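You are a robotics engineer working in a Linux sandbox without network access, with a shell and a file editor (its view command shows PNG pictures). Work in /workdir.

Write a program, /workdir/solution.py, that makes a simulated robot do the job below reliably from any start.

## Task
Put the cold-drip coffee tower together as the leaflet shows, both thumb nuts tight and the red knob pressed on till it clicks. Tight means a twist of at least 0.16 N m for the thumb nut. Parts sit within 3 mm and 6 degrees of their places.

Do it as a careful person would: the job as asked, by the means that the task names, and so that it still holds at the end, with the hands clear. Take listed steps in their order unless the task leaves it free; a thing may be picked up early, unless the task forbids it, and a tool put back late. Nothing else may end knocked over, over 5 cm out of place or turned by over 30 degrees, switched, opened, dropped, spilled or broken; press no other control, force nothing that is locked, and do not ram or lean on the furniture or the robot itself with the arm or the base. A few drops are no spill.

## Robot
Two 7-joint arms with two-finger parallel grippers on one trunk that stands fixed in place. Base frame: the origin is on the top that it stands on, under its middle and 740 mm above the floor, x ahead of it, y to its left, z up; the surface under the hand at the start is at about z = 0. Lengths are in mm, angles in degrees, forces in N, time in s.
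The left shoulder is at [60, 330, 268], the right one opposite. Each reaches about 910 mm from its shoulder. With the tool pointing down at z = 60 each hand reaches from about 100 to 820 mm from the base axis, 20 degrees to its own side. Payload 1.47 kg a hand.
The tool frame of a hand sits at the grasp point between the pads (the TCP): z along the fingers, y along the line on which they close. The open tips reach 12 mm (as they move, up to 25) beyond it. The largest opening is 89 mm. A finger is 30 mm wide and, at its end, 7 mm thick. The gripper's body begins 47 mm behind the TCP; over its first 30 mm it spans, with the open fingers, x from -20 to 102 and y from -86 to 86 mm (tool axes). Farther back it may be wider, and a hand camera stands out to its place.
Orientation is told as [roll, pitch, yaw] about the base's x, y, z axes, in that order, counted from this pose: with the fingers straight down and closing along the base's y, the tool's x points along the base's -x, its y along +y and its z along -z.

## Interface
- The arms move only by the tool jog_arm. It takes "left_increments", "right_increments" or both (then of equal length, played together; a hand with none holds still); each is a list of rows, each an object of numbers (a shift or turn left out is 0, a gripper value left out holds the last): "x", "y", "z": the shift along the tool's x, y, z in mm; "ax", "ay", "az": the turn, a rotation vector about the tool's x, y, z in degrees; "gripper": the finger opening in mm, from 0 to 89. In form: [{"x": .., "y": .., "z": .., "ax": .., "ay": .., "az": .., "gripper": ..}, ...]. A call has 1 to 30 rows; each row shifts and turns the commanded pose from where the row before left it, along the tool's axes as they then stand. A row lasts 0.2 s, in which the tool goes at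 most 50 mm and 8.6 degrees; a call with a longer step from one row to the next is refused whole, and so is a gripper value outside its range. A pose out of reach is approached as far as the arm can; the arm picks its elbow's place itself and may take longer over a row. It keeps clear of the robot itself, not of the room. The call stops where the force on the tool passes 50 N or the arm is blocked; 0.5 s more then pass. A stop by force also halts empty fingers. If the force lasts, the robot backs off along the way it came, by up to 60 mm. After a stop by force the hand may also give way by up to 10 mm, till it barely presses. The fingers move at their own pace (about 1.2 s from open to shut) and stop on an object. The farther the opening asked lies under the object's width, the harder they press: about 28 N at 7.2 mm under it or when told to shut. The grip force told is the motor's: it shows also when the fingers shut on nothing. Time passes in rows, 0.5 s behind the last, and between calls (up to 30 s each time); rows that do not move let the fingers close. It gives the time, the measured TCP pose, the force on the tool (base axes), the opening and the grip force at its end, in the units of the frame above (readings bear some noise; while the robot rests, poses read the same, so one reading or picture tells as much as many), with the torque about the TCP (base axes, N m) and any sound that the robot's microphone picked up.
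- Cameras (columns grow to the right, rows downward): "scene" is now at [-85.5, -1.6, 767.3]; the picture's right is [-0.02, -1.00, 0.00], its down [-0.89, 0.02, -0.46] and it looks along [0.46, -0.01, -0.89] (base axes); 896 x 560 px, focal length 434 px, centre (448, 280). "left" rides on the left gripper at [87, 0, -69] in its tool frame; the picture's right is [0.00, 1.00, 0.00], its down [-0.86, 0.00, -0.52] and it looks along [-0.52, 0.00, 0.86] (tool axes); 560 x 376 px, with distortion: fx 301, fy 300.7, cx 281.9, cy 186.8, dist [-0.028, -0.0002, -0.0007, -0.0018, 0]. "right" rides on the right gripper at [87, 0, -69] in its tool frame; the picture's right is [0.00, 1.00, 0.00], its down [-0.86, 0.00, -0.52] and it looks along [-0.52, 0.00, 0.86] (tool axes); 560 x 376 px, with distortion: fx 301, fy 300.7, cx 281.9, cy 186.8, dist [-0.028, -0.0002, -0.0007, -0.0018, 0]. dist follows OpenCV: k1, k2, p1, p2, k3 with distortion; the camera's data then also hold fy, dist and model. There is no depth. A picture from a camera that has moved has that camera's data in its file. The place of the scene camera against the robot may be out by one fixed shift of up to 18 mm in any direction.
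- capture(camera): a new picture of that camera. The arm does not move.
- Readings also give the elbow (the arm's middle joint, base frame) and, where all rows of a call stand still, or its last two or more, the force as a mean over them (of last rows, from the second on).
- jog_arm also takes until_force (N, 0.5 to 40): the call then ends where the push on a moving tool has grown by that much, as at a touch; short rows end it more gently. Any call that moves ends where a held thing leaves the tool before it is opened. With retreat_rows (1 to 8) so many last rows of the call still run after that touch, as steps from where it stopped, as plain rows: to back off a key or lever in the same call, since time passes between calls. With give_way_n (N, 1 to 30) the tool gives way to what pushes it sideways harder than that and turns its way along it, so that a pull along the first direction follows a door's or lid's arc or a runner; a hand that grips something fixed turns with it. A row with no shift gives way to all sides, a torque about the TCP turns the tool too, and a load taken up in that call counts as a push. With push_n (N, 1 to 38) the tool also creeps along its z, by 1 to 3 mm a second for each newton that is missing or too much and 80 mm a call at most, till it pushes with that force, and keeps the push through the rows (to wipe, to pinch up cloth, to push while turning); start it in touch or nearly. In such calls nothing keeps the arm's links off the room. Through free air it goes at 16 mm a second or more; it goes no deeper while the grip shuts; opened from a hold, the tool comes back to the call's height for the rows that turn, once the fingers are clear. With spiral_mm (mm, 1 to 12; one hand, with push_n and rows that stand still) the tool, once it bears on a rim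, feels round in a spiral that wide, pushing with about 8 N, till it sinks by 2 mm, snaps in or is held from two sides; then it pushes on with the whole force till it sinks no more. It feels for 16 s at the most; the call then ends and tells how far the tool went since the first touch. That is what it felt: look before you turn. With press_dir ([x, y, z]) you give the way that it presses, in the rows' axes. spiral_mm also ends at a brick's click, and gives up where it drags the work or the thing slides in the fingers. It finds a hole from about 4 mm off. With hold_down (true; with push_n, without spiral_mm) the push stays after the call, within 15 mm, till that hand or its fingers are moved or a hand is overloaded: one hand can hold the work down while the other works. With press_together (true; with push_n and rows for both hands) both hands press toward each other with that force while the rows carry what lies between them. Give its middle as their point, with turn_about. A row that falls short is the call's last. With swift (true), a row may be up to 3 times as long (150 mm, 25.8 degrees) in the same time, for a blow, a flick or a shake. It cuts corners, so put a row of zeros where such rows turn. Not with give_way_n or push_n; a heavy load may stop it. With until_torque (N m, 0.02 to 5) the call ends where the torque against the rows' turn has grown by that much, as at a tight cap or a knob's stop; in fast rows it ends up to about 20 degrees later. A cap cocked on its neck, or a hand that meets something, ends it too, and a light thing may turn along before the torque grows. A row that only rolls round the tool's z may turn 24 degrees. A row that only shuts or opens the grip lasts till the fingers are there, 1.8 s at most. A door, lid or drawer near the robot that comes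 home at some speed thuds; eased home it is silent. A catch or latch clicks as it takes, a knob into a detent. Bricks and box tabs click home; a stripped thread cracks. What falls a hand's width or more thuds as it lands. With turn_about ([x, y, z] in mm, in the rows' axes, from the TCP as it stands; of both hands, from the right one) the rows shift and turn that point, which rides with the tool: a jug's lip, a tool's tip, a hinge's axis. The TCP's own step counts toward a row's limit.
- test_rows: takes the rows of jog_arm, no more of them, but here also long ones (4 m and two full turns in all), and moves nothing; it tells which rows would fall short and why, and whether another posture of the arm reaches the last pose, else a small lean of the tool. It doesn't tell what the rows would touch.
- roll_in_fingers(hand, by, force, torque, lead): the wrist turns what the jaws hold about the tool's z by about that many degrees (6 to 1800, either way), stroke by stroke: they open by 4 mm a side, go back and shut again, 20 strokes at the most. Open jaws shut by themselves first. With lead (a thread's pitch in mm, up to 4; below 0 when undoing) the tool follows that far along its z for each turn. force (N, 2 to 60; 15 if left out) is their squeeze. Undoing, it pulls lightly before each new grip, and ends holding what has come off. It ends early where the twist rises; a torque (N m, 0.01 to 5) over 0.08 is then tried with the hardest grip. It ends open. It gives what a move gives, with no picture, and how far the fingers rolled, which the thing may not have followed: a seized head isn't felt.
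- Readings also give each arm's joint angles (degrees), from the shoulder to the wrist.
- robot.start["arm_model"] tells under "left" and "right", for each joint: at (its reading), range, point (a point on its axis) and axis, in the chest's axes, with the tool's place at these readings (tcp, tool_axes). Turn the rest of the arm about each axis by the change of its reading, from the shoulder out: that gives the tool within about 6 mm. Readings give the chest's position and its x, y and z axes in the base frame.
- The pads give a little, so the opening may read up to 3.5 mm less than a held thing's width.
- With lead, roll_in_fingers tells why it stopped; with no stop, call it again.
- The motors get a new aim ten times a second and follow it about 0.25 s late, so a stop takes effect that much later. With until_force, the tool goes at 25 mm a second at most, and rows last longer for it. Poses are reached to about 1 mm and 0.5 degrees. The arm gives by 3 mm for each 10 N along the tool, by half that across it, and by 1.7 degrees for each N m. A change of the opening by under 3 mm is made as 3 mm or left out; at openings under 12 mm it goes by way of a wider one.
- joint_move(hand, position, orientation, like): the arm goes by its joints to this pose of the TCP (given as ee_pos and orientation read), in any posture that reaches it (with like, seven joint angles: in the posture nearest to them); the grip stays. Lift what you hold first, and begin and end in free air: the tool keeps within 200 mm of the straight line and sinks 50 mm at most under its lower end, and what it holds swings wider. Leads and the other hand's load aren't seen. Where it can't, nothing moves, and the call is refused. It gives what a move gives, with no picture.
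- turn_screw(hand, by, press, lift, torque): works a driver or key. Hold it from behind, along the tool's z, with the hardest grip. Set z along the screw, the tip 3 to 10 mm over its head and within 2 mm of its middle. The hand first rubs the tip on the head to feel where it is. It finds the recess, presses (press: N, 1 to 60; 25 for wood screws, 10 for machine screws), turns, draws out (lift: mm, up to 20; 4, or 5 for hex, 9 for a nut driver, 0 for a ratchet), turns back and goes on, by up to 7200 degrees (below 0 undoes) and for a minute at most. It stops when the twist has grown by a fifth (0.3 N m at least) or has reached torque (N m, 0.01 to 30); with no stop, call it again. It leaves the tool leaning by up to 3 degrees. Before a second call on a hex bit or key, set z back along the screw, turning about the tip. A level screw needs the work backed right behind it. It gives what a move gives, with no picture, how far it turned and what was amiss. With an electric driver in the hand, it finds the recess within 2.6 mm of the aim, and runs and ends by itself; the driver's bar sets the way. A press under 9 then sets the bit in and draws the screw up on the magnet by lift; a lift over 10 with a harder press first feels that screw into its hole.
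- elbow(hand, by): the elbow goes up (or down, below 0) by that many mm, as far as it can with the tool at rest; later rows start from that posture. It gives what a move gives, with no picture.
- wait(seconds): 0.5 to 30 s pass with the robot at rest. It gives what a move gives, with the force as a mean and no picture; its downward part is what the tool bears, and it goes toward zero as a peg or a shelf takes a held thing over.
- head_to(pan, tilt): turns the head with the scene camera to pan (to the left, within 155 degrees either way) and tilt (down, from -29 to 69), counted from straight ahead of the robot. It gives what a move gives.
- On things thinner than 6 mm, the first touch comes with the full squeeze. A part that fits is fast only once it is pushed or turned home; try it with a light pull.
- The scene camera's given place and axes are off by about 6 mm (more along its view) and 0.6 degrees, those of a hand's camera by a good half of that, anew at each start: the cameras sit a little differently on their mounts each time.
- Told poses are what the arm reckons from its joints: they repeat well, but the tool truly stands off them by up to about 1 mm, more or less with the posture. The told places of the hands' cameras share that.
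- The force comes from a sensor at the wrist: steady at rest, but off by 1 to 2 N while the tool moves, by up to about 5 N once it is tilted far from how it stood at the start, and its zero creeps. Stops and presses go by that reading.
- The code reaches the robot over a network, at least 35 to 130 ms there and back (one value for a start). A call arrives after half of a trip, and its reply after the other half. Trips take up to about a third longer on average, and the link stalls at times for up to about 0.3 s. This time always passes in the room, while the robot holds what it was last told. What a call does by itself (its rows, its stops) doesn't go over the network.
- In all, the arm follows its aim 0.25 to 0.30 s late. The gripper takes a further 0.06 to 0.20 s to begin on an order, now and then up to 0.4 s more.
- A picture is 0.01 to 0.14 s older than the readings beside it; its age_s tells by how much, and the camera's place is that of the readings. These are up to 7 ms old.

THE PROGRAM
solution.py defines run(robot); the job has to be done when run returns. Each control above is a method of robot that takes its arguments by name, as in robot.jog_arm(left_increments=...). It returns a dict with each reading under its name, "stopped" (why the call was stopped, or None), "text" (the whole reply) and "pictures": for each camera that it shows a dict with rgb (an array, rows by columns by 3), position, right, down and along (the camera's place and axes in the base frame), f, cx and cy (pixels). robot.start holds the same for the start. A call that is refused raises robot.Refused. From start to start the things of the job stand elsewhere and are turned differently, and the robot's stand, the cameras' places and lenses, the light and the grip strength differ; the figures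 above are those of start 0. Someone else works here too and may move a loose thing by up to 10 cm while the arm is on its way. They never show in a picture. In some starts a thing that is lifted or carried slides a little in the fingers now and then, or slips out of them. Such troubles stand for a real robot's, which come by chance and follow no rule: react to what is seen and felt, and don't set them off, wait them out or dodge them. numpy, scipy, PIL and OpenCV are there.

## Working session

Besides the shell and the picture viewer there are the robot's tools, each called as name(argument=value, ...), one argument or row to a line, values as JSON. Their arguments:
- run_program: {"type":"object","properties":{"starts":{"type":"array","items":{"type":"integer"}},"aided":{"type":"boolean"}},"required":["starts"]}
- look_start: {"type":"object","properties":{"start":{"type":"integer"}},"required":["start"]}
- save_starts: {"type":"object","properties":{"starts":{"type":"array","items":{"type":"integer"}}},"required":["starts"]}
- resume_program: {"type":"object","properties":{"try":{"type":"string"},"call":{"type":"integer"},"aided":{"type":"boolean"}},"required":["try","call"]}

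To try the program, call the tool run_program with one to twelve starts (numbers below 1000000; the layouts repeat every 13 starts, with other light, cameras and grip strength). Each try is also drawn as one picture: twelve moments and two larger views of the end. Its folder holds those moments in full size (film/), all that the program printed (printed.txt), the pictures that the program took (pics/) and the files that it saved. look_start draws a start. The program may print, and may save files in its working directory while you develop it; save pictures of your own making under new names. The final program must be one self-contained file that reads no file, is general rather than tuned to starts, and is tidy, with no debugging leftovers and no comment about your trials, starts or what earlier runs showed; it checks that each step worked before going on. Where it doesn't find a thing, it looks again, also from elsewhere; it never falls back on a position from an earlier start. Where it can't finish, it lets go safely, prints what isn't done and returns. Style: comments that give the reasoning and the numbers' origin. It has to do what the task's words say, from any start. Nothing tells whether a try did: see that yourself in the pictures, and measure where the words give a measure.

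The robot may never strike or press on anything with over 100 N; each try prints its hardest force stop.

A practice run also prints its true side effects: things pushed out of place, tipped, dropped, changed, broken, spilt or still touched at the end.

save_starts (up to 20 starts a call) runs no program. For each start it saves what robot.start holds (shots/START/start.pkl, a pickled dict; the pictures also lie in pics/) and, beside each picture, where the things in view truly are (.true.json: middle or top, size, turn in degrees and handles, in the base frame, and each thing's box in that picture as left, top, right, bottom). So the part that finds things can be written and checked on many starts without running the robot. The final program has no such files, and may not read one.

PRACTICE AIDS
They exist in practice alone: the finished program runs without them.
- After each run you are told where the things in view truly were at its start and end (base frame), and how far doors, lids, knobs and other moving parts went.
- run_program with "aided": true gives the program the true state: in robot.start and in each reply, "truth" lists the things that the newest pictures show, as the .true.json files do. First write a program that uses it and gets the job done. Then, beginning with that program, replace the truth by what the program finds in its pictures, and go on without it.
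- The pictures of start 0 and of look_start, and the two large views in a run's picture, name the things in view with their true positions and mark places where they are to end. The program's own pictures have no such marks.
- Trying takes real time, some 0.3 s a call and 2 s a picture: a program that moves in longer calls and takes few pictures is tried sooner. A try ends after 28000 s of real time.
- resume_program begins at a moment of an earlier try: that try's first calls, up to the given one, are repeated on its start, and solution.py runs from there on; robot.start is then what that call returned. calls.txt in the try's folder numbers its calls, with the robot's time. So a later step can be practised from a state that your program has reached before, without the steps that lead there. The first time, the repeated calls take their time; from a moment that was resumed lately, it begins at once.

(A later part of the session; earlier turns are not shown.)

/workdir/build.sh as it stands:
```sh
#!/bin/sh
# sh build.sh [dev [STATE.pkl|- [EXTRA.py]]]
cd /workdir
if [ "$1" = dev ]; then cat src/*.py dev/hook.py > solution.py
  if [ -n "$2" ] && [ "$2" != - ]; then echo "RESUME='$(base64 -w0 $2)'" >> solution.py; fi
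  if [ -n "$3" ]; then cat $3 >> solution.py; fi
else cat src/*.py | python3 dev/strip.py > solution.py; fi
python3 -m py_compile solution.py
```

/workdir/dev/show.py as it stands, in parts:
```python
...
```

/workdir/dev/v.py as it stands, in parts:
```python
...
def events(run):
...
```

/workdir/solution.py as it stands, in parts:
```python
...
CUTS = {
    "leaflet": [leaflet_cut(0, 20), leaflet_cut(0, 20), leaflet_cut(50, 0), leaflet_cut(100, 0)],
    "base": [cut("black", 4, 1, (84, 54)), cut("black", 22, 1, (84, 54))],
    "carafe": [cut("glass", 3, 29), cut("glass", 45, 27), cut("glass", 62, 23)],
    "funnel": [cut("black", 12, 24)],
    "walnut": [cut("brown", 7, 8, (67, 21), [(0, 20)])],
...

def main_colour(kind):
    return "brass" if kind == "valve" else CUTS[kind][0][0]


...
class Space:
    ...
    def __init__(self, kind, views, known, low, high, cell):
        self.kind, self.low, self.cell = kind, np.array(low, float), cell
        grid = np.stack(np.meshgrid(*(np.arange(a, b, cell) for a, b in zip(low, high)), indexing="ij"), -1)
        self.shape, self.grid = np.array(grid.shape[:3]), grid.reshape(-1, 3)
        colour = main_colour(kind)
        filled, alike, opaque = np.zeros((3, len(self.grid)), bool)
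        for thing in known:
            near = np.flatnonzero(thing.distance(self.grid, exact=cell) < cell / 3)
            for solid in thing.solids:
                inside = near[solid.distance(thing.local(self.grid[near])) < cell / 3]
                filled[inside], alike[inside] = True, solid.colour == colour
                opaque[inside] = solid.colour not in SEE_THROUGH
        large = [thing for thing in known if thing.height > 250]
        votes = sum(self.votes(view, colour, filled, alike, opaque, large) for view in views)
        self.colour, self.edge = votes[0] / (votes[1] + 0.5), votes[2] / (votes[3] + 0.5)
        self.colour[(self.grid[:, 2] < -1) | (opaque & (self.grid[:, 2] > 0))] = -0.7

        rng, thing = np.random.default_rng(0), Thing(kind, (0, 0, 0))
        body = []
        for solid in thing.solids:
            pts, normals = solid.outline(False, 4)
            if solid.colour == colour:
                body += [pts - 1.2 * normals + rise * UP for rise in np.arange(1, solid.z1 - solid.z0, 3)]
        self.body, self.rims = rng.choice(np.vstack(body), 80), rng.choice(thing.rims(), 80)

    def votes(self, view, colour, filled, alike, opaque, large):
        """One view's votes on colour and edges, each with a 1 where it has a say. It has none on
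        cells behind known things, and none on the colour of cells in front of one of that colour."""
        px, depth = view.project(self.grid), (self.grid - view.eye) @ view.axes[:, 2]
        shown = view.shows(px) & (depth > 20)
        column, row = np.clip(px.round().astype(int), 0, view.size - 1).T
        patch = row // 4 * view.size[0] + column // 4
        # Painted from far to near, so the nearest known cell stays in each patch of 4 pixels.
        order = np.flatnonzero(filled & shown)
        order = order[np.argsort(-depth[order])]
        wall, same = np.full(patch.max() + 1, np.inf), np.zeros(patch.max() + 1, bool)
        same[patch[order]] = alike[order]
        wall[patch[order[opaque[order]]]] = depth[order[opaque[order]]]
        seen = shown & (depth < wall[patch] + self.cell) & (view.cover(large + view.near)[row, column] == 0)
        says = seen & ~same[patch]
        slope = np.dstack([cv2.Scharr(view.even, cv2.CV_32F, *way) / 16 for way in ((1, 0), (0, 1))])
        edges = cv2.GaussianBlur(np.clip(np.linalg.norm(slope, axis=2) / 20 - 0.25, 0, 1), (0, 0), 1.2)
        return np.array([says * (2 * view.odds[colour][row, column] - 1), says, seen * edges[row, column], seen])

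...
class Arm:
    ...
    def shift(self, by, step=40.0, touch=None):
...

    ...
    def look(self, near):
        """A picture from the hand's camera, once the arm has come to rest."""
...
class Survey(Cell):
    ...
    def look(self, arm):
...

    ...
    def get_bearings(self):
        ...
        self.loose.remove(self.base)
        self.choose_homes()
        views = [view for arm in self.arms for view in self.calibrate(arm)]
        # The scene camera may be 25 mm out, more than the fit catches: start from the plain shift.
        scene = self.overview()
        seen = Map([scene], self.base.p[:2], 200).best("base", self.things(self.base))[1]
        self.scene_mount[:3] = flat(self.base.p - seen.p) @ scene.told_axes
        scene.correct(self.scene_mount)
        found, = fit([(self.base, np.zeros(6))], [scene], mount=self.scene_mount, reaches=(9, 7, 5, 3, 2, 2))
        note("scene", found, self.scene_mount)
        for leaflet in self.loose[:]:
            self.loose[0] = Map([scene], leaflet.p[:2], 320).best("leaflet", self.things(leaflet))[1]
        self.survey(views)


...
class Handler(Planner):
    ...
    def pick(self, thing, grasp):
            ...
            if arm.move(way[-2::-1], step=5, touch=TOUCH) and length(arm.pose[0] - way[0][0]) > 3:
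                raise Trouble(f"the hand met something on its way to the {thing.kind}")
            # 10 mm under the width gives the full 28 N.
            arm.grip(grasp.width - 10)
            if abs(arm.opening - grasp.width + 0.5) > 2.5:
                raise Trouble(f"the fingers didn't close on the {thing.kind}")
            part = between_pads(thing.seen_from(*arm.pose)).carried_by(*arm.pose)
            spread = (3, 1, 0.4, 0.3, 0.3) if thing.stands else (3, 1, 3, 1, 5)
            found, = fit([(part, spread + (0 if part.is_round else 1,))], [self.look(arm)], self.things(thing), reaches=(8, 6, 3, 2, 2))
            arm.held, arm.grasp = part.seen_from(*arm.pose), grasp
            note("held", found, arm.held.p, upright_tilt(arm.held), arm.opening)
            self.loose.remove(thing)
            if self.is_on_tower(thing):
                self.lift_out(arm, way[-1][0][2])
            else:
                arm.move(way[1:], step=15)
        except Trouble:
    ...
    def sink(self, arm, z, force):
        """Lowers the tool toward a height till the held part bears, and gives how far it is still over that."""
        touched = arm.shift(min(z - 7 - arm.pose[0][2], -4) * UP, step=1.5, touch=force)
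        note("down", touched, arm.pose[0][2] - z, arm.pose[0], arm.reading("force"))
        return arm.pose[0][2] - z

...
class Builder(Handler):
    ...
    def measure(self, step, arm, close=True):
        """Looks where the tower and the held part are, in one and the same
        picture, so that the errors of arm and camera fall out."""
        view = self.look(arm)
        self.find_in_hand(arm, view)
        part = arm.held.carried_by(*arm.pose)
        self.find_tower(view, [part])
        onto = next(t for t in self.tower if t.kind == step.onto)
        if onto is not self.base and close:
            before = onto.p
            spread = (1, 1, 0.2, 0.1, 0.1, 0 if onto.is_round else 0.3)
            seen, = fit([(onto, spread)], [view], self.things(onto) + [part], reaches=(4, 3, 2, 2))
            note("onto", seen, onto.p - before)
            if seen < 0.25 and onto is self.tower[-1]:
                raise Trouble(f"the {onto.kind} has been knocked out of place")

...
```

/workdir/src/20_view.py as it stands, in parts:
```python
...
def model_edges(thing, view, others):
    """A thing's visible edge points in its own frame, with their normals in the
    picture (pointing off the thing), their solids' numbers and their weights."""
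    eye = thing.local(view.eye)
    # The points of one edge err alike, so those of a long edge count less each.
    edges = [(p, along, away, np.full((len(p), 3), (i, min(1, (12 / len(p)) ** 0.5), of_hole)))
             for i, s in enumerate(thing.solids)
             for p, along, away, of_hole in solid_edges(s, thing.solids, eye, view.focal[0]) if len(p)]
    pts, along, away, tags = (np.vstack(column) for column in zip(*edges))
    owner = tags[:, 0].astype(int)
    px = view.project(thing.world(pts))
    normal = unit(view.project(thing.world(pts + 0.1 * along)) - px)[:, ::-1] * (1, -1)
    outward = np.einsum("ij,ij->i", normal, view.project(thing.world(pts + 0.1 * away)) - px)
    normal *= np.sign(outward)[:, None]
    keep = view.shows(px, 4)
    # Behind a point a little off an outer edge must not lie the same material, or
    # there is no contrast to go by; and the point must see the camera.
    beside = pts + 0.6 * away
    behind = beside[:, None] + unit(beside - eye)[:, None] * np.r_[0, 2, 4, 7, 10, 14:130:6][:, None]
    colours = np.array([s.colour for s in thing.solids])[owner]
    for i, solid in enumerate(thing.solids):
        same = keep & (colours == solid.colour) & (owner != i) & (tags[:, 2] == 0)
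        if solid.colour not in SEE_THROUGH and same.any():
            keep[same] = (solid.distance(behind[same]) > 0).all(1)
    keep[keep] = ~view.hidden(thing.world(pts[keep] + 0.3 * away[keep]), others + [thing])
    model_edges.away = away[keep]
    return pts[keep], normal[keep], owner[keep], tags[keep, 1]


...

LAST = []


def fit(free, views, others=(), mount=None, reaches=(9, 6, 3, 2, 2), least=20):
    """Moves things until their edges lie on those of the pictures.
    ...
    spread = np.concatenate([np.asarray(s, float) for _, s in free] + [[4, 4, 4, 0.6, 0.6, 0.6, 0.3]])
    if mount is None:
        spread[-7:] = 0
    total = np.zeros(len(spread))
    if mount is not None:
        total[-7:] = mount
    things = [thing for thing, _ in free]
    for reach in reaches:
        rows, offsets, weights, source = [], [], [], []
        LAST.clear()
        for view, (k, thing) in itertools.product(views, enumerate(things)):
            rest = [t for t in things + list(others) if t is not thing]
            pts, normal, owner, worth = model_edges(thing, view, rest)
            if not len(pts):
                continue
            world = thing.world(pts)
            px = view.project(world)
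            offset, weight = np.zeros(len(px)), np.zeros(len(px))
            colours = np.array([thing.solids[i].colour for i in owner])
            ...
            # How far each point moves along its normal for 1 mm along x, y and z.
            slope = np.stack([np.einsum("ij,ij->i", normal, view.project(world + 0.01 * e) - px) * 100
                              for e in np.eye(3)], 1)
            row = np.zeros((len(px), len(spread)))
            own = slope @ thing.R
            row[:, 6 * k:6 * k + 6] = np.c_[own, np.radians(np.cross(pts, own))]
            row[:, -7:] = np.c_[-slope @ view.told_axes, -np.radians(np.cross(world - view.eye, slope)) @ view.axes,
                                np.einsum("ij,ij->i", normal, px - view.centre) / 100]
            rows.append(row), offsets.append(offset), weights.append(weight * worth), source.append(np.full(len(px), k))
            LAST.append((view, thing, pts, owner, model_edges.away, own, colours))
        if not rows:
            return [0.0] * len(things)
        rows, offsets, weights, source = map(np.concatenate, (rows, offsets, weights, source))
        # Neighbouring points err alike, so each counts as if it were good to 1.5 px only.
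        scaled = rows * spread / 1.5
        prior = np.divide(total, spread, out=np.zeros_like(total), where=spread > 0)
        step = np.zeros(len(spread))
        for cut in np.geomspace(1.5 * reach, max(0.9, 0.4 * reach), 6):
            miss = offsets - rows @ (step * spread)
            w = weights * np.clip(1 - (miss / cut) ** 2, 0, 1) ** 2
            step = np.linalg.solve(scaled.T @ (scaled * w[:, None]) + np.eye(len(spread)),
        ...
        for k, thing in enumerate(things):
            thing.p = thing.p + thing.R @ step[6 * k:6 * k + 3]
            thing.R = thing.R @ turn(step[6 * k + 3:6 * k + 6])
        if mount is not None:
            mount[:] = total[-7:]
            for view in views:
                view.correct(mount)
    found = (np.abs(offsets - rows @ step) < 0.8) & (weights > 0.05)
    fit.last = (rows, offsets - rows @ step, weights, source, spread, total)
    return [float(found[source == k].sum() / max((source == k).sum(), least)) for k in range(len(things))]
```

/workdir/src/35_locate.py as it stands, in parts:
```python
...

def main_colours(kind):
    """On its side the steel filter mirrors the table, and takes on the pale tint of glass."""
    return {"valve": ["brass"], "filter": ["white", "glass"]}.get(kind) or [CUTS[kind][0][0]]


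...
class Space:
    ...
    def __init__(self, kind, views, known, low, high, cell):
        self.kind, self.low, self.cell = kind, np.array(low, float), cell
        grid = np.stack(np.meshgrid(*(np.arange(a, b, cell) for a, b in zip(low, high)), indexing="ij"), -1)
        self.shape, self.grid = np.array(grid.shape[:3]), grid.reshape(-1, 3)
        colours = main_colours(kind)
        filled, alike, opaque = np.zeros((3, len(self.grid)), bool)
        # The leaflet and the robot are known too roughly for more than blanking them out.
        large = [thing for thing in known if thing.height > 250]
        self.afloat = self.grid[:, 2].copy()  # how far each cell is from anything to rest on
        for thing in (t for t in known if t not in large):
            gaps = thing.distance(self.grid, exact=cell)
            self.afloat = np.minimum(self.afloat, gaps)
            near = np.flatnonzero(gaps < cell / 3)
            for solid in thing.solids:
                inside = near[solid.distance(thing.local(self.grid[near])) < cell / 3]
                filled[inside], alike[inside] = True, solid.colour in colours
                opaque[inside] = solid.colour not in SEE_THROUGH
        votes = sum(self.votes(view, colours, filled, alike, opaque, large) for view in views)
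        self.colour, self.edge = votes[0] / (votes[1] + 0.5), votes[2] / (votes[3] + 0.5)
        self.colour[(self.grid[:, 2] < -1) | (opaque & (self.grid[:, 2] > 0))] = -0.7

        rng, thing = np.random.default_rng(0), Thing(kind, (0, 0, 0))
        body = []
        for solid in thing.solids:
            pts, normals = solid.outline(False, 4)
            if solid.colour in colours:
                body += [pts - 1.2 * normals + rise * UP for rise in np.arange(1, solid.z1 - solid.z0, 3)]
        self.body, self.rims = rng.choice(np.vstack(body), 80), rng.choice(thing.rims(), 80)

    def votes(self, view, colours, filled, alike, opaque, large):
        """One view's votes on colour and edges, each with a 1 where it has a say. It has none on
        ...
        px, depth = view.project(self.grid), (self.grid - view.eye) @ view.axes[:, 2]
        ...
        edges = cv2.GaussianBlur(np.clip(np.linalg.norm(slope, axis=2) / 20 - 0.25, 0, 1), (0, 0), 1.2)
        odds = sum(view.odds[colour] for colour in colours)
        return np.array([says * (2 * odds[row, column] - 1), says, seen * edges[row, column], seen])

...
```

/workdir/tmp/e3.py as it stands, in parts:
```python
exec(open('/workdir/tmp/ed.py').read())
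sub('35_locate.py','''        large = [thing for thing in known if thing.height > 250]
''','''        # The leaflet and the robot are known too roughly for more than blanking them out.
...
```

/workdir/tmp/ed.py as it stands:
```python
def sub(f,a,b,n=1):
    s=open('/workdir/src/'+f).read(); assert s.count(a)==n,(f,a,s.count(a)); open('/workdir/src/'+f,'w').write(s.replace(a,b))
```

```bash
cd /workdir; cat > tmp/e4.py <<'E'
exec(open('/workdir/tmp/ed.py').read())
sub('35_locate.py','''def main_colours(kind):
    """On its side the steel filter mirrors the table, and takes on the pale tint of glass."""
    return {"valve": ["brass"], "filter": ["white", "glass"]}.get(kind) or [CUTS[kind][0][0]]
''','''def main_colour(kind):
    return "brass" if kind == "valve" else CUTS[kind][0][0]
''')
sub('35_locate.py','colours = main_colours(kind)','colour = main_colour(kind)')
sub('35_locate.py','True, solid.colour in colours','True, solid.colour == colour')
sub('35_locate.py','self.votes(view, colours, filled','self.votes(view, colour, filled')
sub('35_locate.py','def votes(self, view, colours, filled','def votes(self, view, colour, filled')
sub('35_locate.py','if solid.colour in colours:','if solid.colour == colour:')
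sub('35_locate.py','''        odds = sum(view.odds[colour] for colour in colours)
''','')
sub('35_locate.py','2 * odds[row, column]','2 * view.odds[colour][row, column]')
# dev-only state out of the sources
sub('20_view.py','''LAST = []


''','')
sub('20_view.py','''        LAST.clear()
''','')
sub('20_view.py','''            LAST.append((view, thing, pts, owner, model_edges.away, own, colours))
''','')
sub('20_view.py','''    model_edges.away = away[keep]
''','')
sub('20_view.py','''    fit.last = (rows, offsets - rows @ step, weights, source, spread, total)
''','')
sub('20_view.py','''            rows.append(row), offsets.append(offset), weights.append(weight * worth), source.append(np.full(len(px), k))
        if not rows:
            return [0.0] * len(things)
        rows, offsets, weights, source = map(np.concatenate, (rows, offsets, weights, source))
''','''            blocks.append((row, offset, weight * worth, np.full(len(px), k)))
        if not blocks:
            return [0.0] * len(things)
        rows, offsets, weights, source = map(np.concatenate, zip(*blocks))
''')
sub('20_view.py','''        rows, offsets, weights, source = [], [], [], []
''','''        blocks = []
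''')
E
python3 tmp/e4.py
cat > dev/strip.py <<'E'
"""stdin -> stdout without the practice notes; complains about what is left unused"""
import ast,sys
src=sys.stdin.read(); lines=src.split('\n')
drop={k for n in ast.walk(ast.parse(src)) if isinstance(n,ast.Expr) and isinstance(n.value,ast.Call) and getattr(n.value.func,'id','')=='note' for k in range(n.lineno-1,n.end_lineno)}
src='\n'.join(l for k,l in enumerate(lines) if k not in drop)
for a,b in [('        touched = arm.shift(','        arm.shift('),('            before = onto.p\n',''),
            ('found, = fit([(self.base, np.zeros(6))]','fit([(self.base, np.zeros(6))]'),
            ('found, = fit([(part, spread + (0 if part.is_round else 1,))], [self.look(arm)]','fit([(part, spread + (0 if part.is_round else 1,))], [self.look(arm)]')]:
    if a not in src: print('strip: no',a,file=sys.stderr)
    src=src.replace(a,b)
tree=ast.parse(src)
for f in ast.walk(tree):
    if isinstance(f,ast.FunctionDef):
        names=[n for n in ast.walk(f) if isinstance(n,ast.Name)]
        for v in ({n.id for n in names if isinstance(n.ctx,ast.Store)}|{a.arg for a in f.args.args})-{n.id for n in names if isinstance(n.ctx,ast.Load)}-{'_','self'}:
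            print('unused',f.name,v,file=sys.stderr)
used={n.id for n in ast.walk(tree) if isinstance(n,ast.Name) and isinstance(n.ctx,ast.Load)}|{n.attr for n in ast.walk(tree) if isinstance(n,ast.Attribute) and isinstance(n.ctx,ast.Load)}
for f in ast.walk(tree):
    if isinstance(f,(ast.FunctionDef,ast.ClassDef)) and f.name not in used and not f.name.startswith('__') and f.name!='run': print('never called',f.name,file=sys.stderr)
    if isinstance(f,ast.Attribute) and isinstance(f.ctx,ast.Store) and f.attr not in used: print('never read',f.attr,file=sys.stderr)
sys.stdout.write(src)
E
sh build.sh; wc solution.py; awk 'length>125' solution.py | wc -l
```

```text
  2123  13999 109342 solution.py
3
```

```bash
cd /workdir; sh build.sh dev; tail -3 solution.py; cp -r src tmp/src_020
```

```text
        LOG[0].write(traceback.format_exc()); print(traceback.format_exc()[-300:])
    note('END cpu',time.process_time()-t0)
    for f in LOG: f.close()
```

run_program(
  starts=[196,199,201,202,205,206],
  aided=true,
)

```text
start 196: the program ran to its end; ended at 1675 s after 960 calls; force stops 0; side effects: none; picture: runs/020_start196/film.png
truly, at the start (base frame, mm): tower base middle [331.0, -3.0, 109.0], turned -89.0 degrees; glass carafe middle [375.0, 135.0, 31.0], turned -95.0 degrees; drip funnel middle [470.0, 74.0, 9.0], turned 78.0 degrees; walnut shelf middle [300.0, 274.0, 5.0], turned 107.0 degrees; grounds cylinder middle [462.0, 240.0, 29.0], turned -66.0 degrees; spreader dish middle [213.0, 51.0, 8.0], turned 176.0 degrees; beech shelf middle [312.0, -369.0, 5.0], turned -144.0 degrees; water tank middle [473.0, -104.0, 39.0], turned -95.0 degrees; drip valve middle [386.0, -242.0, 60.0], turned -88.0 degrees; tank lid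 middle [165.0, -120.0, 8.0], turned 94.0 degrees; thumb nut middle [90.0, 225.0, 9.0], turned 78.0 degrees; thumb nut middle [218.0, 126.0, 9.0], turned 28.0 degrees; valve knob middle [58.0, -201.0, 8.0], turned 75.0 degrees; draining holder middle [385.0, -202.0, 16.0], turned -88.0 degrees; leaflet middle [659.0, 17.0, 133.0], turned -79.0 degrees
truly, at the end (base frame, mm): tower base middle [331.0, -3.0, 109.0], turned -89.0 degrees; glass carafe middle [331.0, -2.0, 47.0], turned -94.0 degrees; drip funnel middle [331.0, -2.0, 80.0], turned 98.0 degrees; walnut shelf middle [331.0, -2.0, 123.0], turned 91.0 degrees; grounds cylinder middle [332.0, -2.0, 127.0], turned -107.0 degrees; stemmed filter middle [333.0, -3.0, 138.0], turned 119.0 degrees; spreader dish middle [333.0, -3.0, 158.0], turned 156.0 degrees; beech shelf middle [332.0, -3.0, 201.0], turned -89.0 degrees; water tank middle [473.0, -104.0, 39.0], turned -95.0 degrees; drip valve middle [386.0, -242.0, 60.0], turned -88.0 degrees; tank lid middle [165.0, -120.0, 8.0], turned 94.0 degrees; thumb nut middle [95.0, 226.0, 12.0], turned -21.0 degrees; thumb nut middle [332.0, -61.0, 215.0], turned -13.0 degrees; valve knob middle [58.0, -201.0, 8.0], turned 75.0 degrees
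At the nut: the nut doesn't seem to sit right.
At the nut: the right hand fell short.
At the nut: the nut is nowhere to be seen.
At the nut: the nut doesn't seem to sit right.
At the nut: no hand can get at the nut.
At the nut: no hand can get at the nut.
Not done: nut, tank, valve, lid, knob.

start 199: the program ran to its end; ended at 1295 s after 748 calls; force stops 0; side effects: none; picture: runs/020_start199/film.png
truly, at the start (base frame, mm): tower base middle [220.0, 86.0, 109.0], turned -6.0 degrees; glass carafe middle [299.0, 416.0, 31.0], turned -19.0 degrees; drip funnel middle [385.0, 87.0, 9.0], turned -88.0 degrees; walnut shelf middle [247.0, 260.0, 5.0], turned -86.0 degrees; grounds cylinder middle [248.0, -28.0, 29.0], turned -25.0 degrees; stemmed filter middle [406.0, 279.0, 36.0], turned -65.0 degrees; spreader dish middle [39.0, -117.0, 8.0], turned 175.0 degrees; beech shelf middle [194.0, -142.0, 5.0], turned -173.0 degrees; water tank middle [227.0, -116.0, 49.0], turned 71.0 degrees; drip valve middle [334.0, -170.0, 60.0], turned -90.0 degrees; tank lid middle [248.0, -238.0, 8.0], turned -175.0 degrees; thumb nut middle [402.0, -71.0, 9.0], turned 7.0 degrees; thumb nut middle [165.0, 252.0, 9.0], turned -124.0 degrees; valve knob middle [161.0, -23.0, 8.0], turned -106.0 degrees; leaflet middle [602.0, -50.0, 133.0], turned -82.0 degrees; draining holder middle [333.0, -130.0, 16.0], turned -90.0 degrees
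truly, at the end (base frame, mm): tower base middle [220.0, 85.0, 109.0], turned -5.0 degrees; glass carafe middle [220.0, 86.0, 47.0], turned -78.0 degrees; drip funnel middle [220.0, 87.0, 80.0], turned -108.0 degrees; walnut shelf middle [220.0, 85.0, 123.0], turned -5.0 degrees; grounds cylinder middle [220.0, 84.0, 127.0], turned -14.0 degrees; stemmed filter middle [220.0, 85.0, 138.0], turned -122.0 degrees; spreader dish middle [220.0, 85.0, 158.0], turned 132.0 degrees; beech shelf middle [220.0, 85.0, 201.0], turned 175.0 degrees; water tank middle [221.0, 85.0, 225.0], turned 81.0 degrees; drip valve middle [221.0, 85.0, 232.0], turned -50.0 degrees; tank lid middle [221.0, 85.0, 265.0], turned 125.0 degrees; thumb nut middle [278.0, 80.0, 215.0], turned 5.0 degrees; thumb nut middle [162.0, 91.0, 215.0], turned -177.0 degrees; valve knob middle [221.0, 85.0, 284.0], turned -156.0 degrees
The tower is built, both nuts are tight and the knob has clicked.

start 201: the program ran to its end; ended at 1382 s after 669 calls; force stops 0; side effects: none; picture: runs/020_start201/film.png
truly, at the start (base frame, mm): tower base middle [324.0, -57.0, 109.0], turned -90.0 degrees; glass carafe middle [148.0, 113.0, 31.0], turned 1.0 degrees; drip funnel middle [179.0, -4.0, 9.0], turned 138.0 degrees; walnut shelf middle [463.0, 201.0, 5.0], turned -104.0 degrees; grounds cylinder middle [427.0, 65.0, 29.0], turned -97.0 degrees; stemmed filter middle [295.0, 274.0, 36.0], turned -32.0 degrees; spreader dish middle [478.0, -41.0, 8.0], turned 97.0 degrees; beech shelf middle [302.0, -237.0, 5.0], turned -88.0 degrees; water tank middle [461.0, -186.0, 39.0], turned 159.0 degrees; drip valve middle [380.0, -271.0, 60.0], turned -89.0 degrees; tank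 lid middle [190.0, -352.0, 8.0], turned -164.0 degrees; thumb nut middle [347.0, -361.0, 9.0], turned -74.0 degrees; thumb nut middle [180.0, -227.0, 9.0], turned 125.0 degrees; valve knob middle [57.0, -76.0, 8.0], turned -73.0 degrees; draining holder middle [380.0, -231.0, 16.0], turned -89.0 degrees; leaflet middle [645.0, -101.0, 133.0], turned -83.0 degrees
truly, at the end (base frame, mm): tower base middle [324.0, -57.0, 109.0], turned -89.0 degrees; glass carafe middle [325.0, -56.0, 47.0], turned 2.0 degrees; drip funnel middle [325.0, -56.0, 80.0], turned 129.0 degrees; walnut shelf middle [325.0, -57.0, 123.0], turned -89.0 degrees; grounds cylinder middle [324.0, -56.0, 127.0], turned -116.0 degrees; stemmed filter middle [324.0, -56.0, 138.0], turned -80.0 degrees; spreader dish middle [325.0, -56.0, 158.0], turned 108.0 degrees; beech shelf middle [325.0, -57.0, 201.0], turned -89.0 degrees; water tank middle [325.0, -56.0, 225.0], turned -171.0 degrees; drip valve middle [326.0, -56.0, 232.0], turned -50.0 degrees; tank lid middle [326.0, -56.0, 265.0], turned -105.0 degrees; thumb nut middle [324.0, 1.0, 215.0], turned -37.0 degrees; thumb nut middle [325.0, -115.0, 215.0], turned 84.0 degrees; valve knob middle [326.0, -56.0, 284.0], turned 27.0 degrees
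At the nut: the nut doesn't seem to sit right.
The tower is built, both nuts are tight and the knob has clicked.

start 202: the program ran to its end; ended at 1331 s after 644 calls; force stops 0; side effects: none; picture: runs/020_start202/film.png
truly, at the start (base frame, mm): tower base middle [325.0, 50.0, 109.0], turned -90.0 degrees; glass carafe middle [412.0, 215.0, 31.0], turned -36.0 degrees; drip funnel middle [376.0, 380.0, 9.0], turned 98.0 degrees; walnut shelf middle [295.0, 249.0, 5.0], turned -90.0 degrees; grounds cylinder middle [216.0, 259.0, 29.0], turned 172.0 degrees; stemmed filter middle [453.0, 351.0, 36.0], turned 80.0 degrees; spreader dish middle [67.0, 80.0, 8.0], turned 32.0 degrees; beech shelf middle [210.0, -237.0, 5.0], turned -34.0 degrees; water tank middle [174.0, 100.0, 39.0], turned 136.0 degrees; drip valve middle [368.0, -178.0, 60.0], turned -95.0 degrees; tank lid middle [458.0, 20.0, 8.0], turned -92.0 degrees; thumb nut middle [197.0, 10.0, 9.0], turned 165.0 degrees; thumb nut middle [244.0, -75.0, 9.0], turned 31.0 degrees; valve knob middle [93.0, 14.0, 8.0], turned -114.0 degrees; draining holder middle [371.0, -138.0, 16.0], turned -95.0 degrees; leaflet middle [637.0, 37.0, 133.0], turned -97.0 degrees
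truly, at the end (base frame, mm): tower base middle [324.0, 49.0, 109.0], turned -91.0 degrees; glass carafe middle [324.0, 49.0, 47.0], turned -37.0 degrees; drip funnel middle [324.0, 49.0, 80.0], turned 27.0 degrees; walnut shelf middle [323.0, 50.0, 123.0], turned -91.0 degrees; grounds cylinder middle [324.0, 49.0, 127.0], turned 111.0 degrees; stemmed filter middle [325.0, 49.0, 138.0], turned 28.0 degrees; spreader dish middle [325.0, 49.0, 158.0], turned -60.0 degrees; beech shelf middle [324.0, 49.0, 201.0], turned 89.0 degrees; water tank middle [324.0, 49.0, 225.0], turned 106.0 degrees; drip valve middle [324.0, 49.0, 232.0], turned -65.0 degrees; tank lid middle [324.0, 49.0, 265.0], turned -72.0 degrees; thumb nut middle [325.0, 107.0, 215.0], turned 148.0 degrees; thumb nut middle [323.0, -9.0, 215.0], turned 36.0 degrees; valve knob middle [324.0, 49.0, 284.0], turned -92.0 degrees
The tower is built, both nuts are tight and the knob has clicked.

start 205: the program did not end by itself; ended at 121 s after 80 calls; force stops 0; side effects: none; picture: runs/020_start205/film.png
truly, at the start (base frame, mm): tower base middle [321.0, 93.0, 109.0], turned -86.0 degrees; glass carafe middle [323.0, 482.0, 31.0], turned -22.0 degrees; drip funnel middle [155.0, 105.0, 9.0], turned -149.0 degrees; walnut shelf middle [218.0, 290.0, 5.0], turned 120.0 degrees; grounds cylinder middle [451.0, 147.0, 29.0], turned 108.0 degrees; stemmed filter middle [48.0, 242.0, 36.0], turned 155.0 degrees; spreader dish middle [425.0, 309.0, 8.0], turned 102.0 degrees; beech shelf middle [249.0, -128.0, 5.0], turned -98.0 degrees; water tank middle [259.0, -85.0, 49.0], turned -33.0 degrees; drip valve middle [412.0, -134.0, 60.0], turned -102.0 degrees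; tank lid middle [112.0, -92.0, 8.0], turned -116.0 degrees; thumb nut middle [454.0, 75.0, 9.0], turned 53.0 degrees; thumb nut middle [412.0, -218.0, 9.0], turned -68.0 degrees; valve knob middle [207.0, 43.0, 8.0], turned -62.0 degrees; draining holder middle [421.0, -95.0, 16.0], turned -102.0 degrees; leaflet middle [658.0, 76.0, 133.0], turned -87.0 degrees
truly, at the end (base frame, mm): tower base middle [321.0, 93.0, 109.0], turned -86.0 degrees; glass carafe middle [323.0, 482.0, 31.0], turned -22.0 degrees; drip funnel middle [155.0, 105.0, 9.0], turned -149.0 degrees; walnut shelf middle [218.0, 290.0, 5.0], turned 120.0 degrees; grounds cylinder middle [451.0, 147.0, 29.0], turned 108.0 degrees; stemmed filter middle [48.0, 242.0, 36.0], turned 155.0 degrees; spreader dish middle [425.0, 309.0, 8.0], turned 102.0 degrees; beech shelf middle [249.0, -128.0, 5.0], turned -98.0 degrees; water tank middle [259.0, -85.0, 49.0], turned -33.0 degrees; drip valve middle [412.0, -134.0, 60.0], turned -102.0 degrees; tank lid middle [112.0, -92.0, 8.0], turned -116.0 degrees; thumb nut middle [454.0, 75.0, 9.0], turned 53.0 degrees; thumb nut middle [412.0, -218.0, 9.0], turned -68.0 degrees; valve knob middle [207.0, 43.0, 8.0], turned -62.0 degrees

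start 206: the program did not end by itself; ended at 119 s after 80 calls; force stops 0; side effects: none; picture: runs/020_start206/film.png
truly, at the start (base frame, mm): tower base middle [338.0, 185.0, 109.0], turned -10.0 degrees; drip funnel middle [133.0, 83.0, 9.0], turned 35.0 degrees; walnut shelf middle [462.0, 403.0, 5.0], turned 174.0 degrees; grounds cylinder middle [195.0, 275.0, 29.0], turned -172.0 degrees; stemmed filter middle [373.0, 302.0, 36.0], turned 96.0 degrees; spreader dish middle [57.0, 173.0, 8.0], turned -71.0 degrees; beech shelf middle [225.0, -14.0, 5.0], turned -97.0 degrees; water tank middle [125.0, -157.0, 39.0], turned 83.0 degrees; drip valve middle [387.0, -66.0, 60.0], turned -99.0 degrees; tank lid middle [209.0, -148.0, 8.0], turned -4.0 degrees; thumb nut middle [313.0, 30.0, 9.0], turned -103.0 degrees; thumb nut middle [353.0, -158.0, 9.0], turned -19.0 degrees; valve knob middle [397.0, -121.0, 8.0], turned 153.0 degrees; leaflet middle [652.0, 15.0, 133.0], turned -100.0 degrees; draining holder middle [393.0, -26.0, 16.0], turned -99.0 degrees
truly, at the end (base frame, mm): tower base middle [338.0, 185.0, 109.0], turned -10.0 degrees; glass carafe middle [197.0, 365.0, 31.0], turned 92.0 degrees; drip funnel middle [133.0, 83.0, 9.0], turned 35.0 degrees; walnut shelf middle [462.0, 403.0, 5.0], turned 174.0 degrees; grounds cylinder middle [195.0, 275.0, 29.0], turned -172.0 degrees; stemmed filter middle [373.0, 302.0, 36.0], turned 96.0 degrees; spreader dish middle [57.0, 173.0, 8.0], turned -71.0 degrees; beech shelf middle [225.0, -14.0, 5.0], turned -97.0 degrees; water tank middle [125.0, -157.0, 39.0], turned 83.0 degrees; drip valve middle [387.0, -66.0, 60.0], turned -99.0 degrees; tank lid middle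 [209.0, -148.0, 8.0], turned -4.0 degrees; thumb nut middle [313.0, 30.0, 9.0], turned -103.0 degrees; thumb nut middle [353.0, -158.0, 9.0], turned -19.0 degrees; valve knob middle [397.0, -121.0, 8.0], turned 153.0 degrees
```

```bash
cd /workdir; for r in 205 206; do ls -la --time-style=full-iso runs/020_start$r | awk '{print $7,$9}' | sort | sed -n '4p;$p'; tail -4 runs/020_start$r/log.txt; cat runs/020_start$r/printed.txt; tail -3 runs/020_start$r/calls.txt; done; for r in 196 199 201 202; do  ls -la --time-style=full-iso runs/020_start$r | awk '{print $7,$9}' | sort | sed -n '4p;$p'; tail -1 runs/020_start$r/log.txt; done; df -h /workdir /tmp | cat; du -sh runs; free -m
```

```text
05:54:49.747849183 solution.py
06:04:15.763454794 .
121 #23 found cylinder 0.89 [452.5 147.5   0. ] 0.00
121 #23 found carafe 0.39 [322.5 480.    0. ] 0.00
121 #23 found filter 0.89 [ 47.5 242.5   0. ] 0.00
121 #23 found knob 0.92 [207.5  42.5   0. ] 0.00
78 118.8 s wait
79 118.9 s capture
80 120.7 s joint_move
05:54:50.126875171 solution.py
06:03:41.935453558 .
119 #23 found funnel 0.86 [132.5  82.5   0. ] 0.00
119 #23 found cylinder 0.87 [192.5 275.    0. ] 0.00
119 #23 found carafe 0.31 [197.5 365.    0. ] 0.00
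119 #23 found filter 0.92 [372.5 302.5   0. ] 0.00
78 117.4 s wait
79 117.5 s capture
80 119.3 s joint_move
05:54:52.313173490 solution.py
06:41:57.059537443 .
1675 #192 END cpu 320.87
05:55:02.159434561 ..
06:36:24.279525280 .
1295 #122 END cpu 213.57
05:54:50.106206942 solution.py
06:39:47.743532717 .
1382 #119 END cpu 205.40
05:55:01.574667248 solution.py
06:42:15.459538115 .
1331 #108 END cpu 187.77
Filesystem      Size  Used Avail Use% Mounted on
/dev/vda        252G  4.1G   78G   6% /
/dev/vda        252G  4.1G   78G   6% /
2.7G	runs
               total        used        free      shared  buff/cache   available
Mem:            3984         325        3703          13         158        3658
Swap:              0           0           0
```

```bash
cd /workdir; awk '/STEP 7 0/{f=1} f' runs/020_start196/log.txt | grep -v -E 'found|refined|  pose|stroke' | tr -s ' ' | cut -c1-150 | head -90
```

```text
610 #69 STEP 7 0
610 #69 plan nut right [ 0. 0. 24. 70. 44.] 9.68 True
617 #71 hover 0.60 [218.68 125.13 0.02] -0.00
626 #72 held 0.74 [-0.4 0.05 30.27] -0.01 23.50
628 #72 place [ 0. 0. 24. 45. 36.] 7.81
634 #73 in hand [1.06 0.94 0.14 0.9 ] [ 0.09 0.02 -0.02] [0. 0.02 0. ]
634 #73 tower 0.52 [331.56 -3.16 -0.01] 90.77
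638 #74 in hand [1.05 0.94 0.16 0.9 ] [ 0.03 0. -0.02] [0. 0.02 0. ]
638 #74 tower 0.54 [331.49 -2.8 0. ] 90.76
641 #74 line 0 [ 0.15 -0.07 -0.08] 0.00
643 #74 down True 3.88 [332.9 -60.1 245.7] [0.6 0.3 0.8]
649 #74 down True -0.62 [332.3 -61.1 241.2] [ 3.9 3.4 -1.9]
655 #75 tower 0.86 [330.64 -2.96 -0.05] 90.14
655 #75 check 0.76 [-58.61 -1.15 211.2 ] 0.59
661 #76 tower 0.86 [332. -2.82 0.06] 90.93
751 #76 pull 0.00 True 136.68 [1.4 0.6 0.7] -0.07
755 #76 pulled [0.5 0.7 1. ] 0.28
758 #77 nut 0.66 0.21 [-58.03 -0. 205.99]
758 #77 STEP 8 0
758 #77 plan nut left [-30. 0. 24. 290. 44.] 8.47 True
777 #79 hover 0.70 [ 89.54 225.7 -0. ] 0.00
786 #80 held 0.71 [ 3.82 -0.06 34.09] -30.10 23.90
788 #80 place [-30. 0. 24. 315. 36.] 7.89
795 #81 in hand [0.89 0.17 0.12 0.74] [0.31 0.02 0.02] [ 0.01 -0.01 -0. ]
795 #81 tower 0.55 [332.78 -4.16 -0.02] 90.84
800 #82 in hand [0.88 0.15 0.14 0.72] [ 0.05 0.03 -0.01] [ 0.02 -0.02 -0. ]
800 #82 tower 0.68 [332.1 -3.18 0.02] 90.92
806 #82 line 3 [ 0.26 -0.26 0.15] 0.00
808 #82 down True 5.05 [341.3 44.7 248. ] [ 0.1 -1.2 0.4]
814 #82 down False -3.95 [344. 42.6 238.8] [ 3.3 -2.5 15. ]
821 #83 tower 0.73 [331.95 -3.3 0. ] 90.93
821 #83 check 0.11 [ 55.99 -3.72 210.9 ] 0.86
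821 #83 TROUBLE the nut doesn't seem to sit right []
821 #83 STEP 8 1
849 #88 located nut [334.88 52.7 219.8 ] 4 1.1290629 [354.7 29.96 215.25] 176.92
894 #95 plan nut right [-40. 0. 24. 90. 44.] 9.32 False
929 #98 held 0.69 [ 3.19 0.12 13.5 ] 139.28 23.10
934 #98 rest [190. 0. 0.] [ 62. 0. 24. 120. 44.] 8.95 139.28
942 #99 in hand [0.9 0.6 0.44 0.75] [ 0.3 -0. -0.06] [ 0. -0.04 -0. ]
950 #99 down True -2.38 [200.8 -18.7 25.1] [ 0.6 3.4 -1.2]
952 #99 put down [194.28 -7.12 21.86] 77.33
955 #99 STEP 8 1
982 #101 located nut [189.92 0.4 20. ] 2 1.3541737 [186.06 3.77 11.47] 89.67
982 #101 plan nut right [-30. 0. 24. 101.88 44. ] 9.39 False
1000 #101 TROUBLE the right hand fell short []
1000 #101 STEP 8 2
1166 #126 TROUBLE the nut is nowhere to be seen []
1166 #126 STEP 8 3
1198 #134 plan nut right [ 0. 0. 24. 70. 44.] 9.68 True
1211 #136 hover 0.46 [186.2 3.13 0.01] -0.00
1220 #137 held 0.34 [-0.81 0.09 29.27] -0.10 24.40
1223 #137 place [ 0. 0. 24. 55. 36.] 7.75
1229 #138 in hand [0.52 0.36 0.13 0.35] [ 0.15 -0.06 0. ] [0.01 0. 0. ]
1229 #138 tower 0.75 [331.3 -3.19 -0. ] 90.79
1234 #139 in hand [0.53 0.37 0.15 0.37] [ 0.08 -0.01 0. ] [ 0. -0. 0.]
1234 #139 tower 0.79 [331.45 -3.66 -0. ] 90.93
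1238 #139 line 1 [-0.22 -0.1 0.07] 0.00
1240 #139 down True 5.03 [331.4 55.3 245.8] [ 1.5 -0.5 1. ]
1246 #139 down True 3.02 [332.1 55.2 243.8] [ 1.5 -0.5 0.8]
1247 #140 in hand [0.31 0.2 0.24 0.33] [-0.49 -0.04 3.47] [ 0. -0.63 -0. ]
1249 #140 down True 3.03 [331.2 54.6 243.8] [ 1. -0.9 1.1]
1268 #140 down True 2.82 [327.5 54.7 243.6] [ 1.5 -0.4 0.8]
1270 #141 in hand [0.28 0.11 0.14 0.34] [1.31 0.03 2.69] [-0. -0.17 0. ]
1270 #141 tower 0.80 [331.43 -3.27 0. ] 90.89
1275 #141 line 2 [-0.27 0.04 0.39] 0.00
1278 #141 down True 2.93 [330.8 56. 243.7] [ 1. -0.6 1.3]
1284 #141 down True 2.53 [330.3 55.6 243.3] [1.6 0. 0.7]
1285 #142 in hand [0.37 0.24 0.25 0.33] [0.47 0.4 0.02] [-0.02 0. 0. ]
1287 #142 down True 2.54 [330.4 55.6 243.3] [ 0.9 -0.6 1.5]
1304 #142 down False -3.77 [327.6 60.8 237. ] [-0.4 -1.5 7.2]
1311 #143 tower 0.84 [331.57 -3.64 -0. ] 90.99
1311 #143 check 0.11 [ 63.28 4.54 211.76] 0.39
1311 #143 TROUBLE the nut doesn't seem to sit right []
1311 #143 STEP 8 4
1344 #148 located nut [325.88 59.55 220.66] 4 0.62653 [354.06 11.16 178.02] 92.97
1378 #152 located nut [354.06 11.16 178.02] 4 0.4087195 [344.67 -3.65 164.63] 180.00
1447 #163 located nut [331.57 -3.64 223.79] 4 0.37529728 [341.78 -11.29 164.57] 0.00
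1591 #181 located nut [ 95.36 227.16 11.9 ] 3 0.92672855 [ 93.56 226.92 10.59] 89.13
1591 #181 TROUBLE no hand can get at the nut []
1591 #181 STEP 8 5
1675 #192 located nut [ 93.56 226.92 20. ] 3 0.96002287 [ 93.23 227.13 10.07] 86.75
1675 #192 TROUBLE no hand can get at the nut []
1675 #192 END cpu 320.87
```

```bash
cd /workdir; dmesg 2>/dev/null | tail -5 | cut -c1-220; cat > tmp/t1.py <<'E'
exec(open('/workdir/dev/v.py').read())
for run in sorted(glob.glob('/workdir/runs/0[12][0-9]*')):
    run=run.split('/')[-1]
    if run<'015' or not os.path.exists(f'/workdir/runs/{run}/log.txt'): continue
    out=''; on=False
    for i,what,kind,l in events(run):
        if what=='place': on=kind==sys.argv[1]; out+=on*('\n%s #%d tilt %s:'%(run[-3:],i,l.split('[')[1].split()[0]))
        if on and what=='down': out+=' '+l.split()[4]
        if on and what=='check': out+=' check '+l.split()[3]; on=False
        if what=='TROUBLE': on=False
    print(out,end='')
E
python3 tmp/t1.py nut; S=4 N=2 python3 dev/show.py 020_start196:73:190,130,370,270 020_start196:74:190,130,370,270 020_start196:81:190,130,370,270 020_start196:82:190,130,370,270
```

```text
130 #75 tilt -15.: 0.65 check 0.74
130 #81 tilt 0.: -1.07 check 0.73
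135 #89 tilt 0.: 0.46 check 0.66
135 #95 tilt -30.: 0.19 check 0.63
139 #103 tilt 0.: -0.35 check 0.79
139 #109 tilt 0.: 0.06 check 0.73
143 #72 tilt -15.: 4.20 -0.67 check 0.71
143 #86 tilt 0.: 3.73 0.03 check 0.39
145 #76 tilt 0.: 0.38 check 0.79
145 #84 tilt -15.: 0.51 check 0.80
146 #85 tilt 0.: 0.30 check 0.63
146 #93 tilt 0.: 0.47 check 0.68
148 #73 tilt 0.: 0.34 check 0.78
148 #81 tilt -30.: 4.40 -1.33 check 0.68
161 #84 tilt 0.:
174 #72 tilt 0.:
174 #118 tilt -30.: 4.36 -0.92 check 0.77
174 #149 tilt 0.: 4.10 -1.79 check 0.61
178 #120 tilt 0.: 0.45 check 0.81
178 #146 tilt 0.: 4.13 -2.77 check 0.31
196 #72 tilt 0.: 3.88 -0.62 check 0.76
196 #80 tilt -30.: 5.05 -3.95 check 0.11
196 #137 tilt 0.: 5.03 3.02 3.03 2.82 2.93 2.53 2.54 -3.77 check 0.11
199 #85 tilt 0.: 0.79 check 0.85
199 #93 tilt -30.: 0.59 check 0.73
201 #68 tilt -15.: 4.46 0.19 check 0.79
201 #76 tilt 0.: 4.19 -0.91 check 0.35
202 #68 tilt 0.: 2.40 2.11 2.10 2.17 1.57 check 0.59
202 #79 tilt 0.: 3.52 -1.10 check 0.85
```

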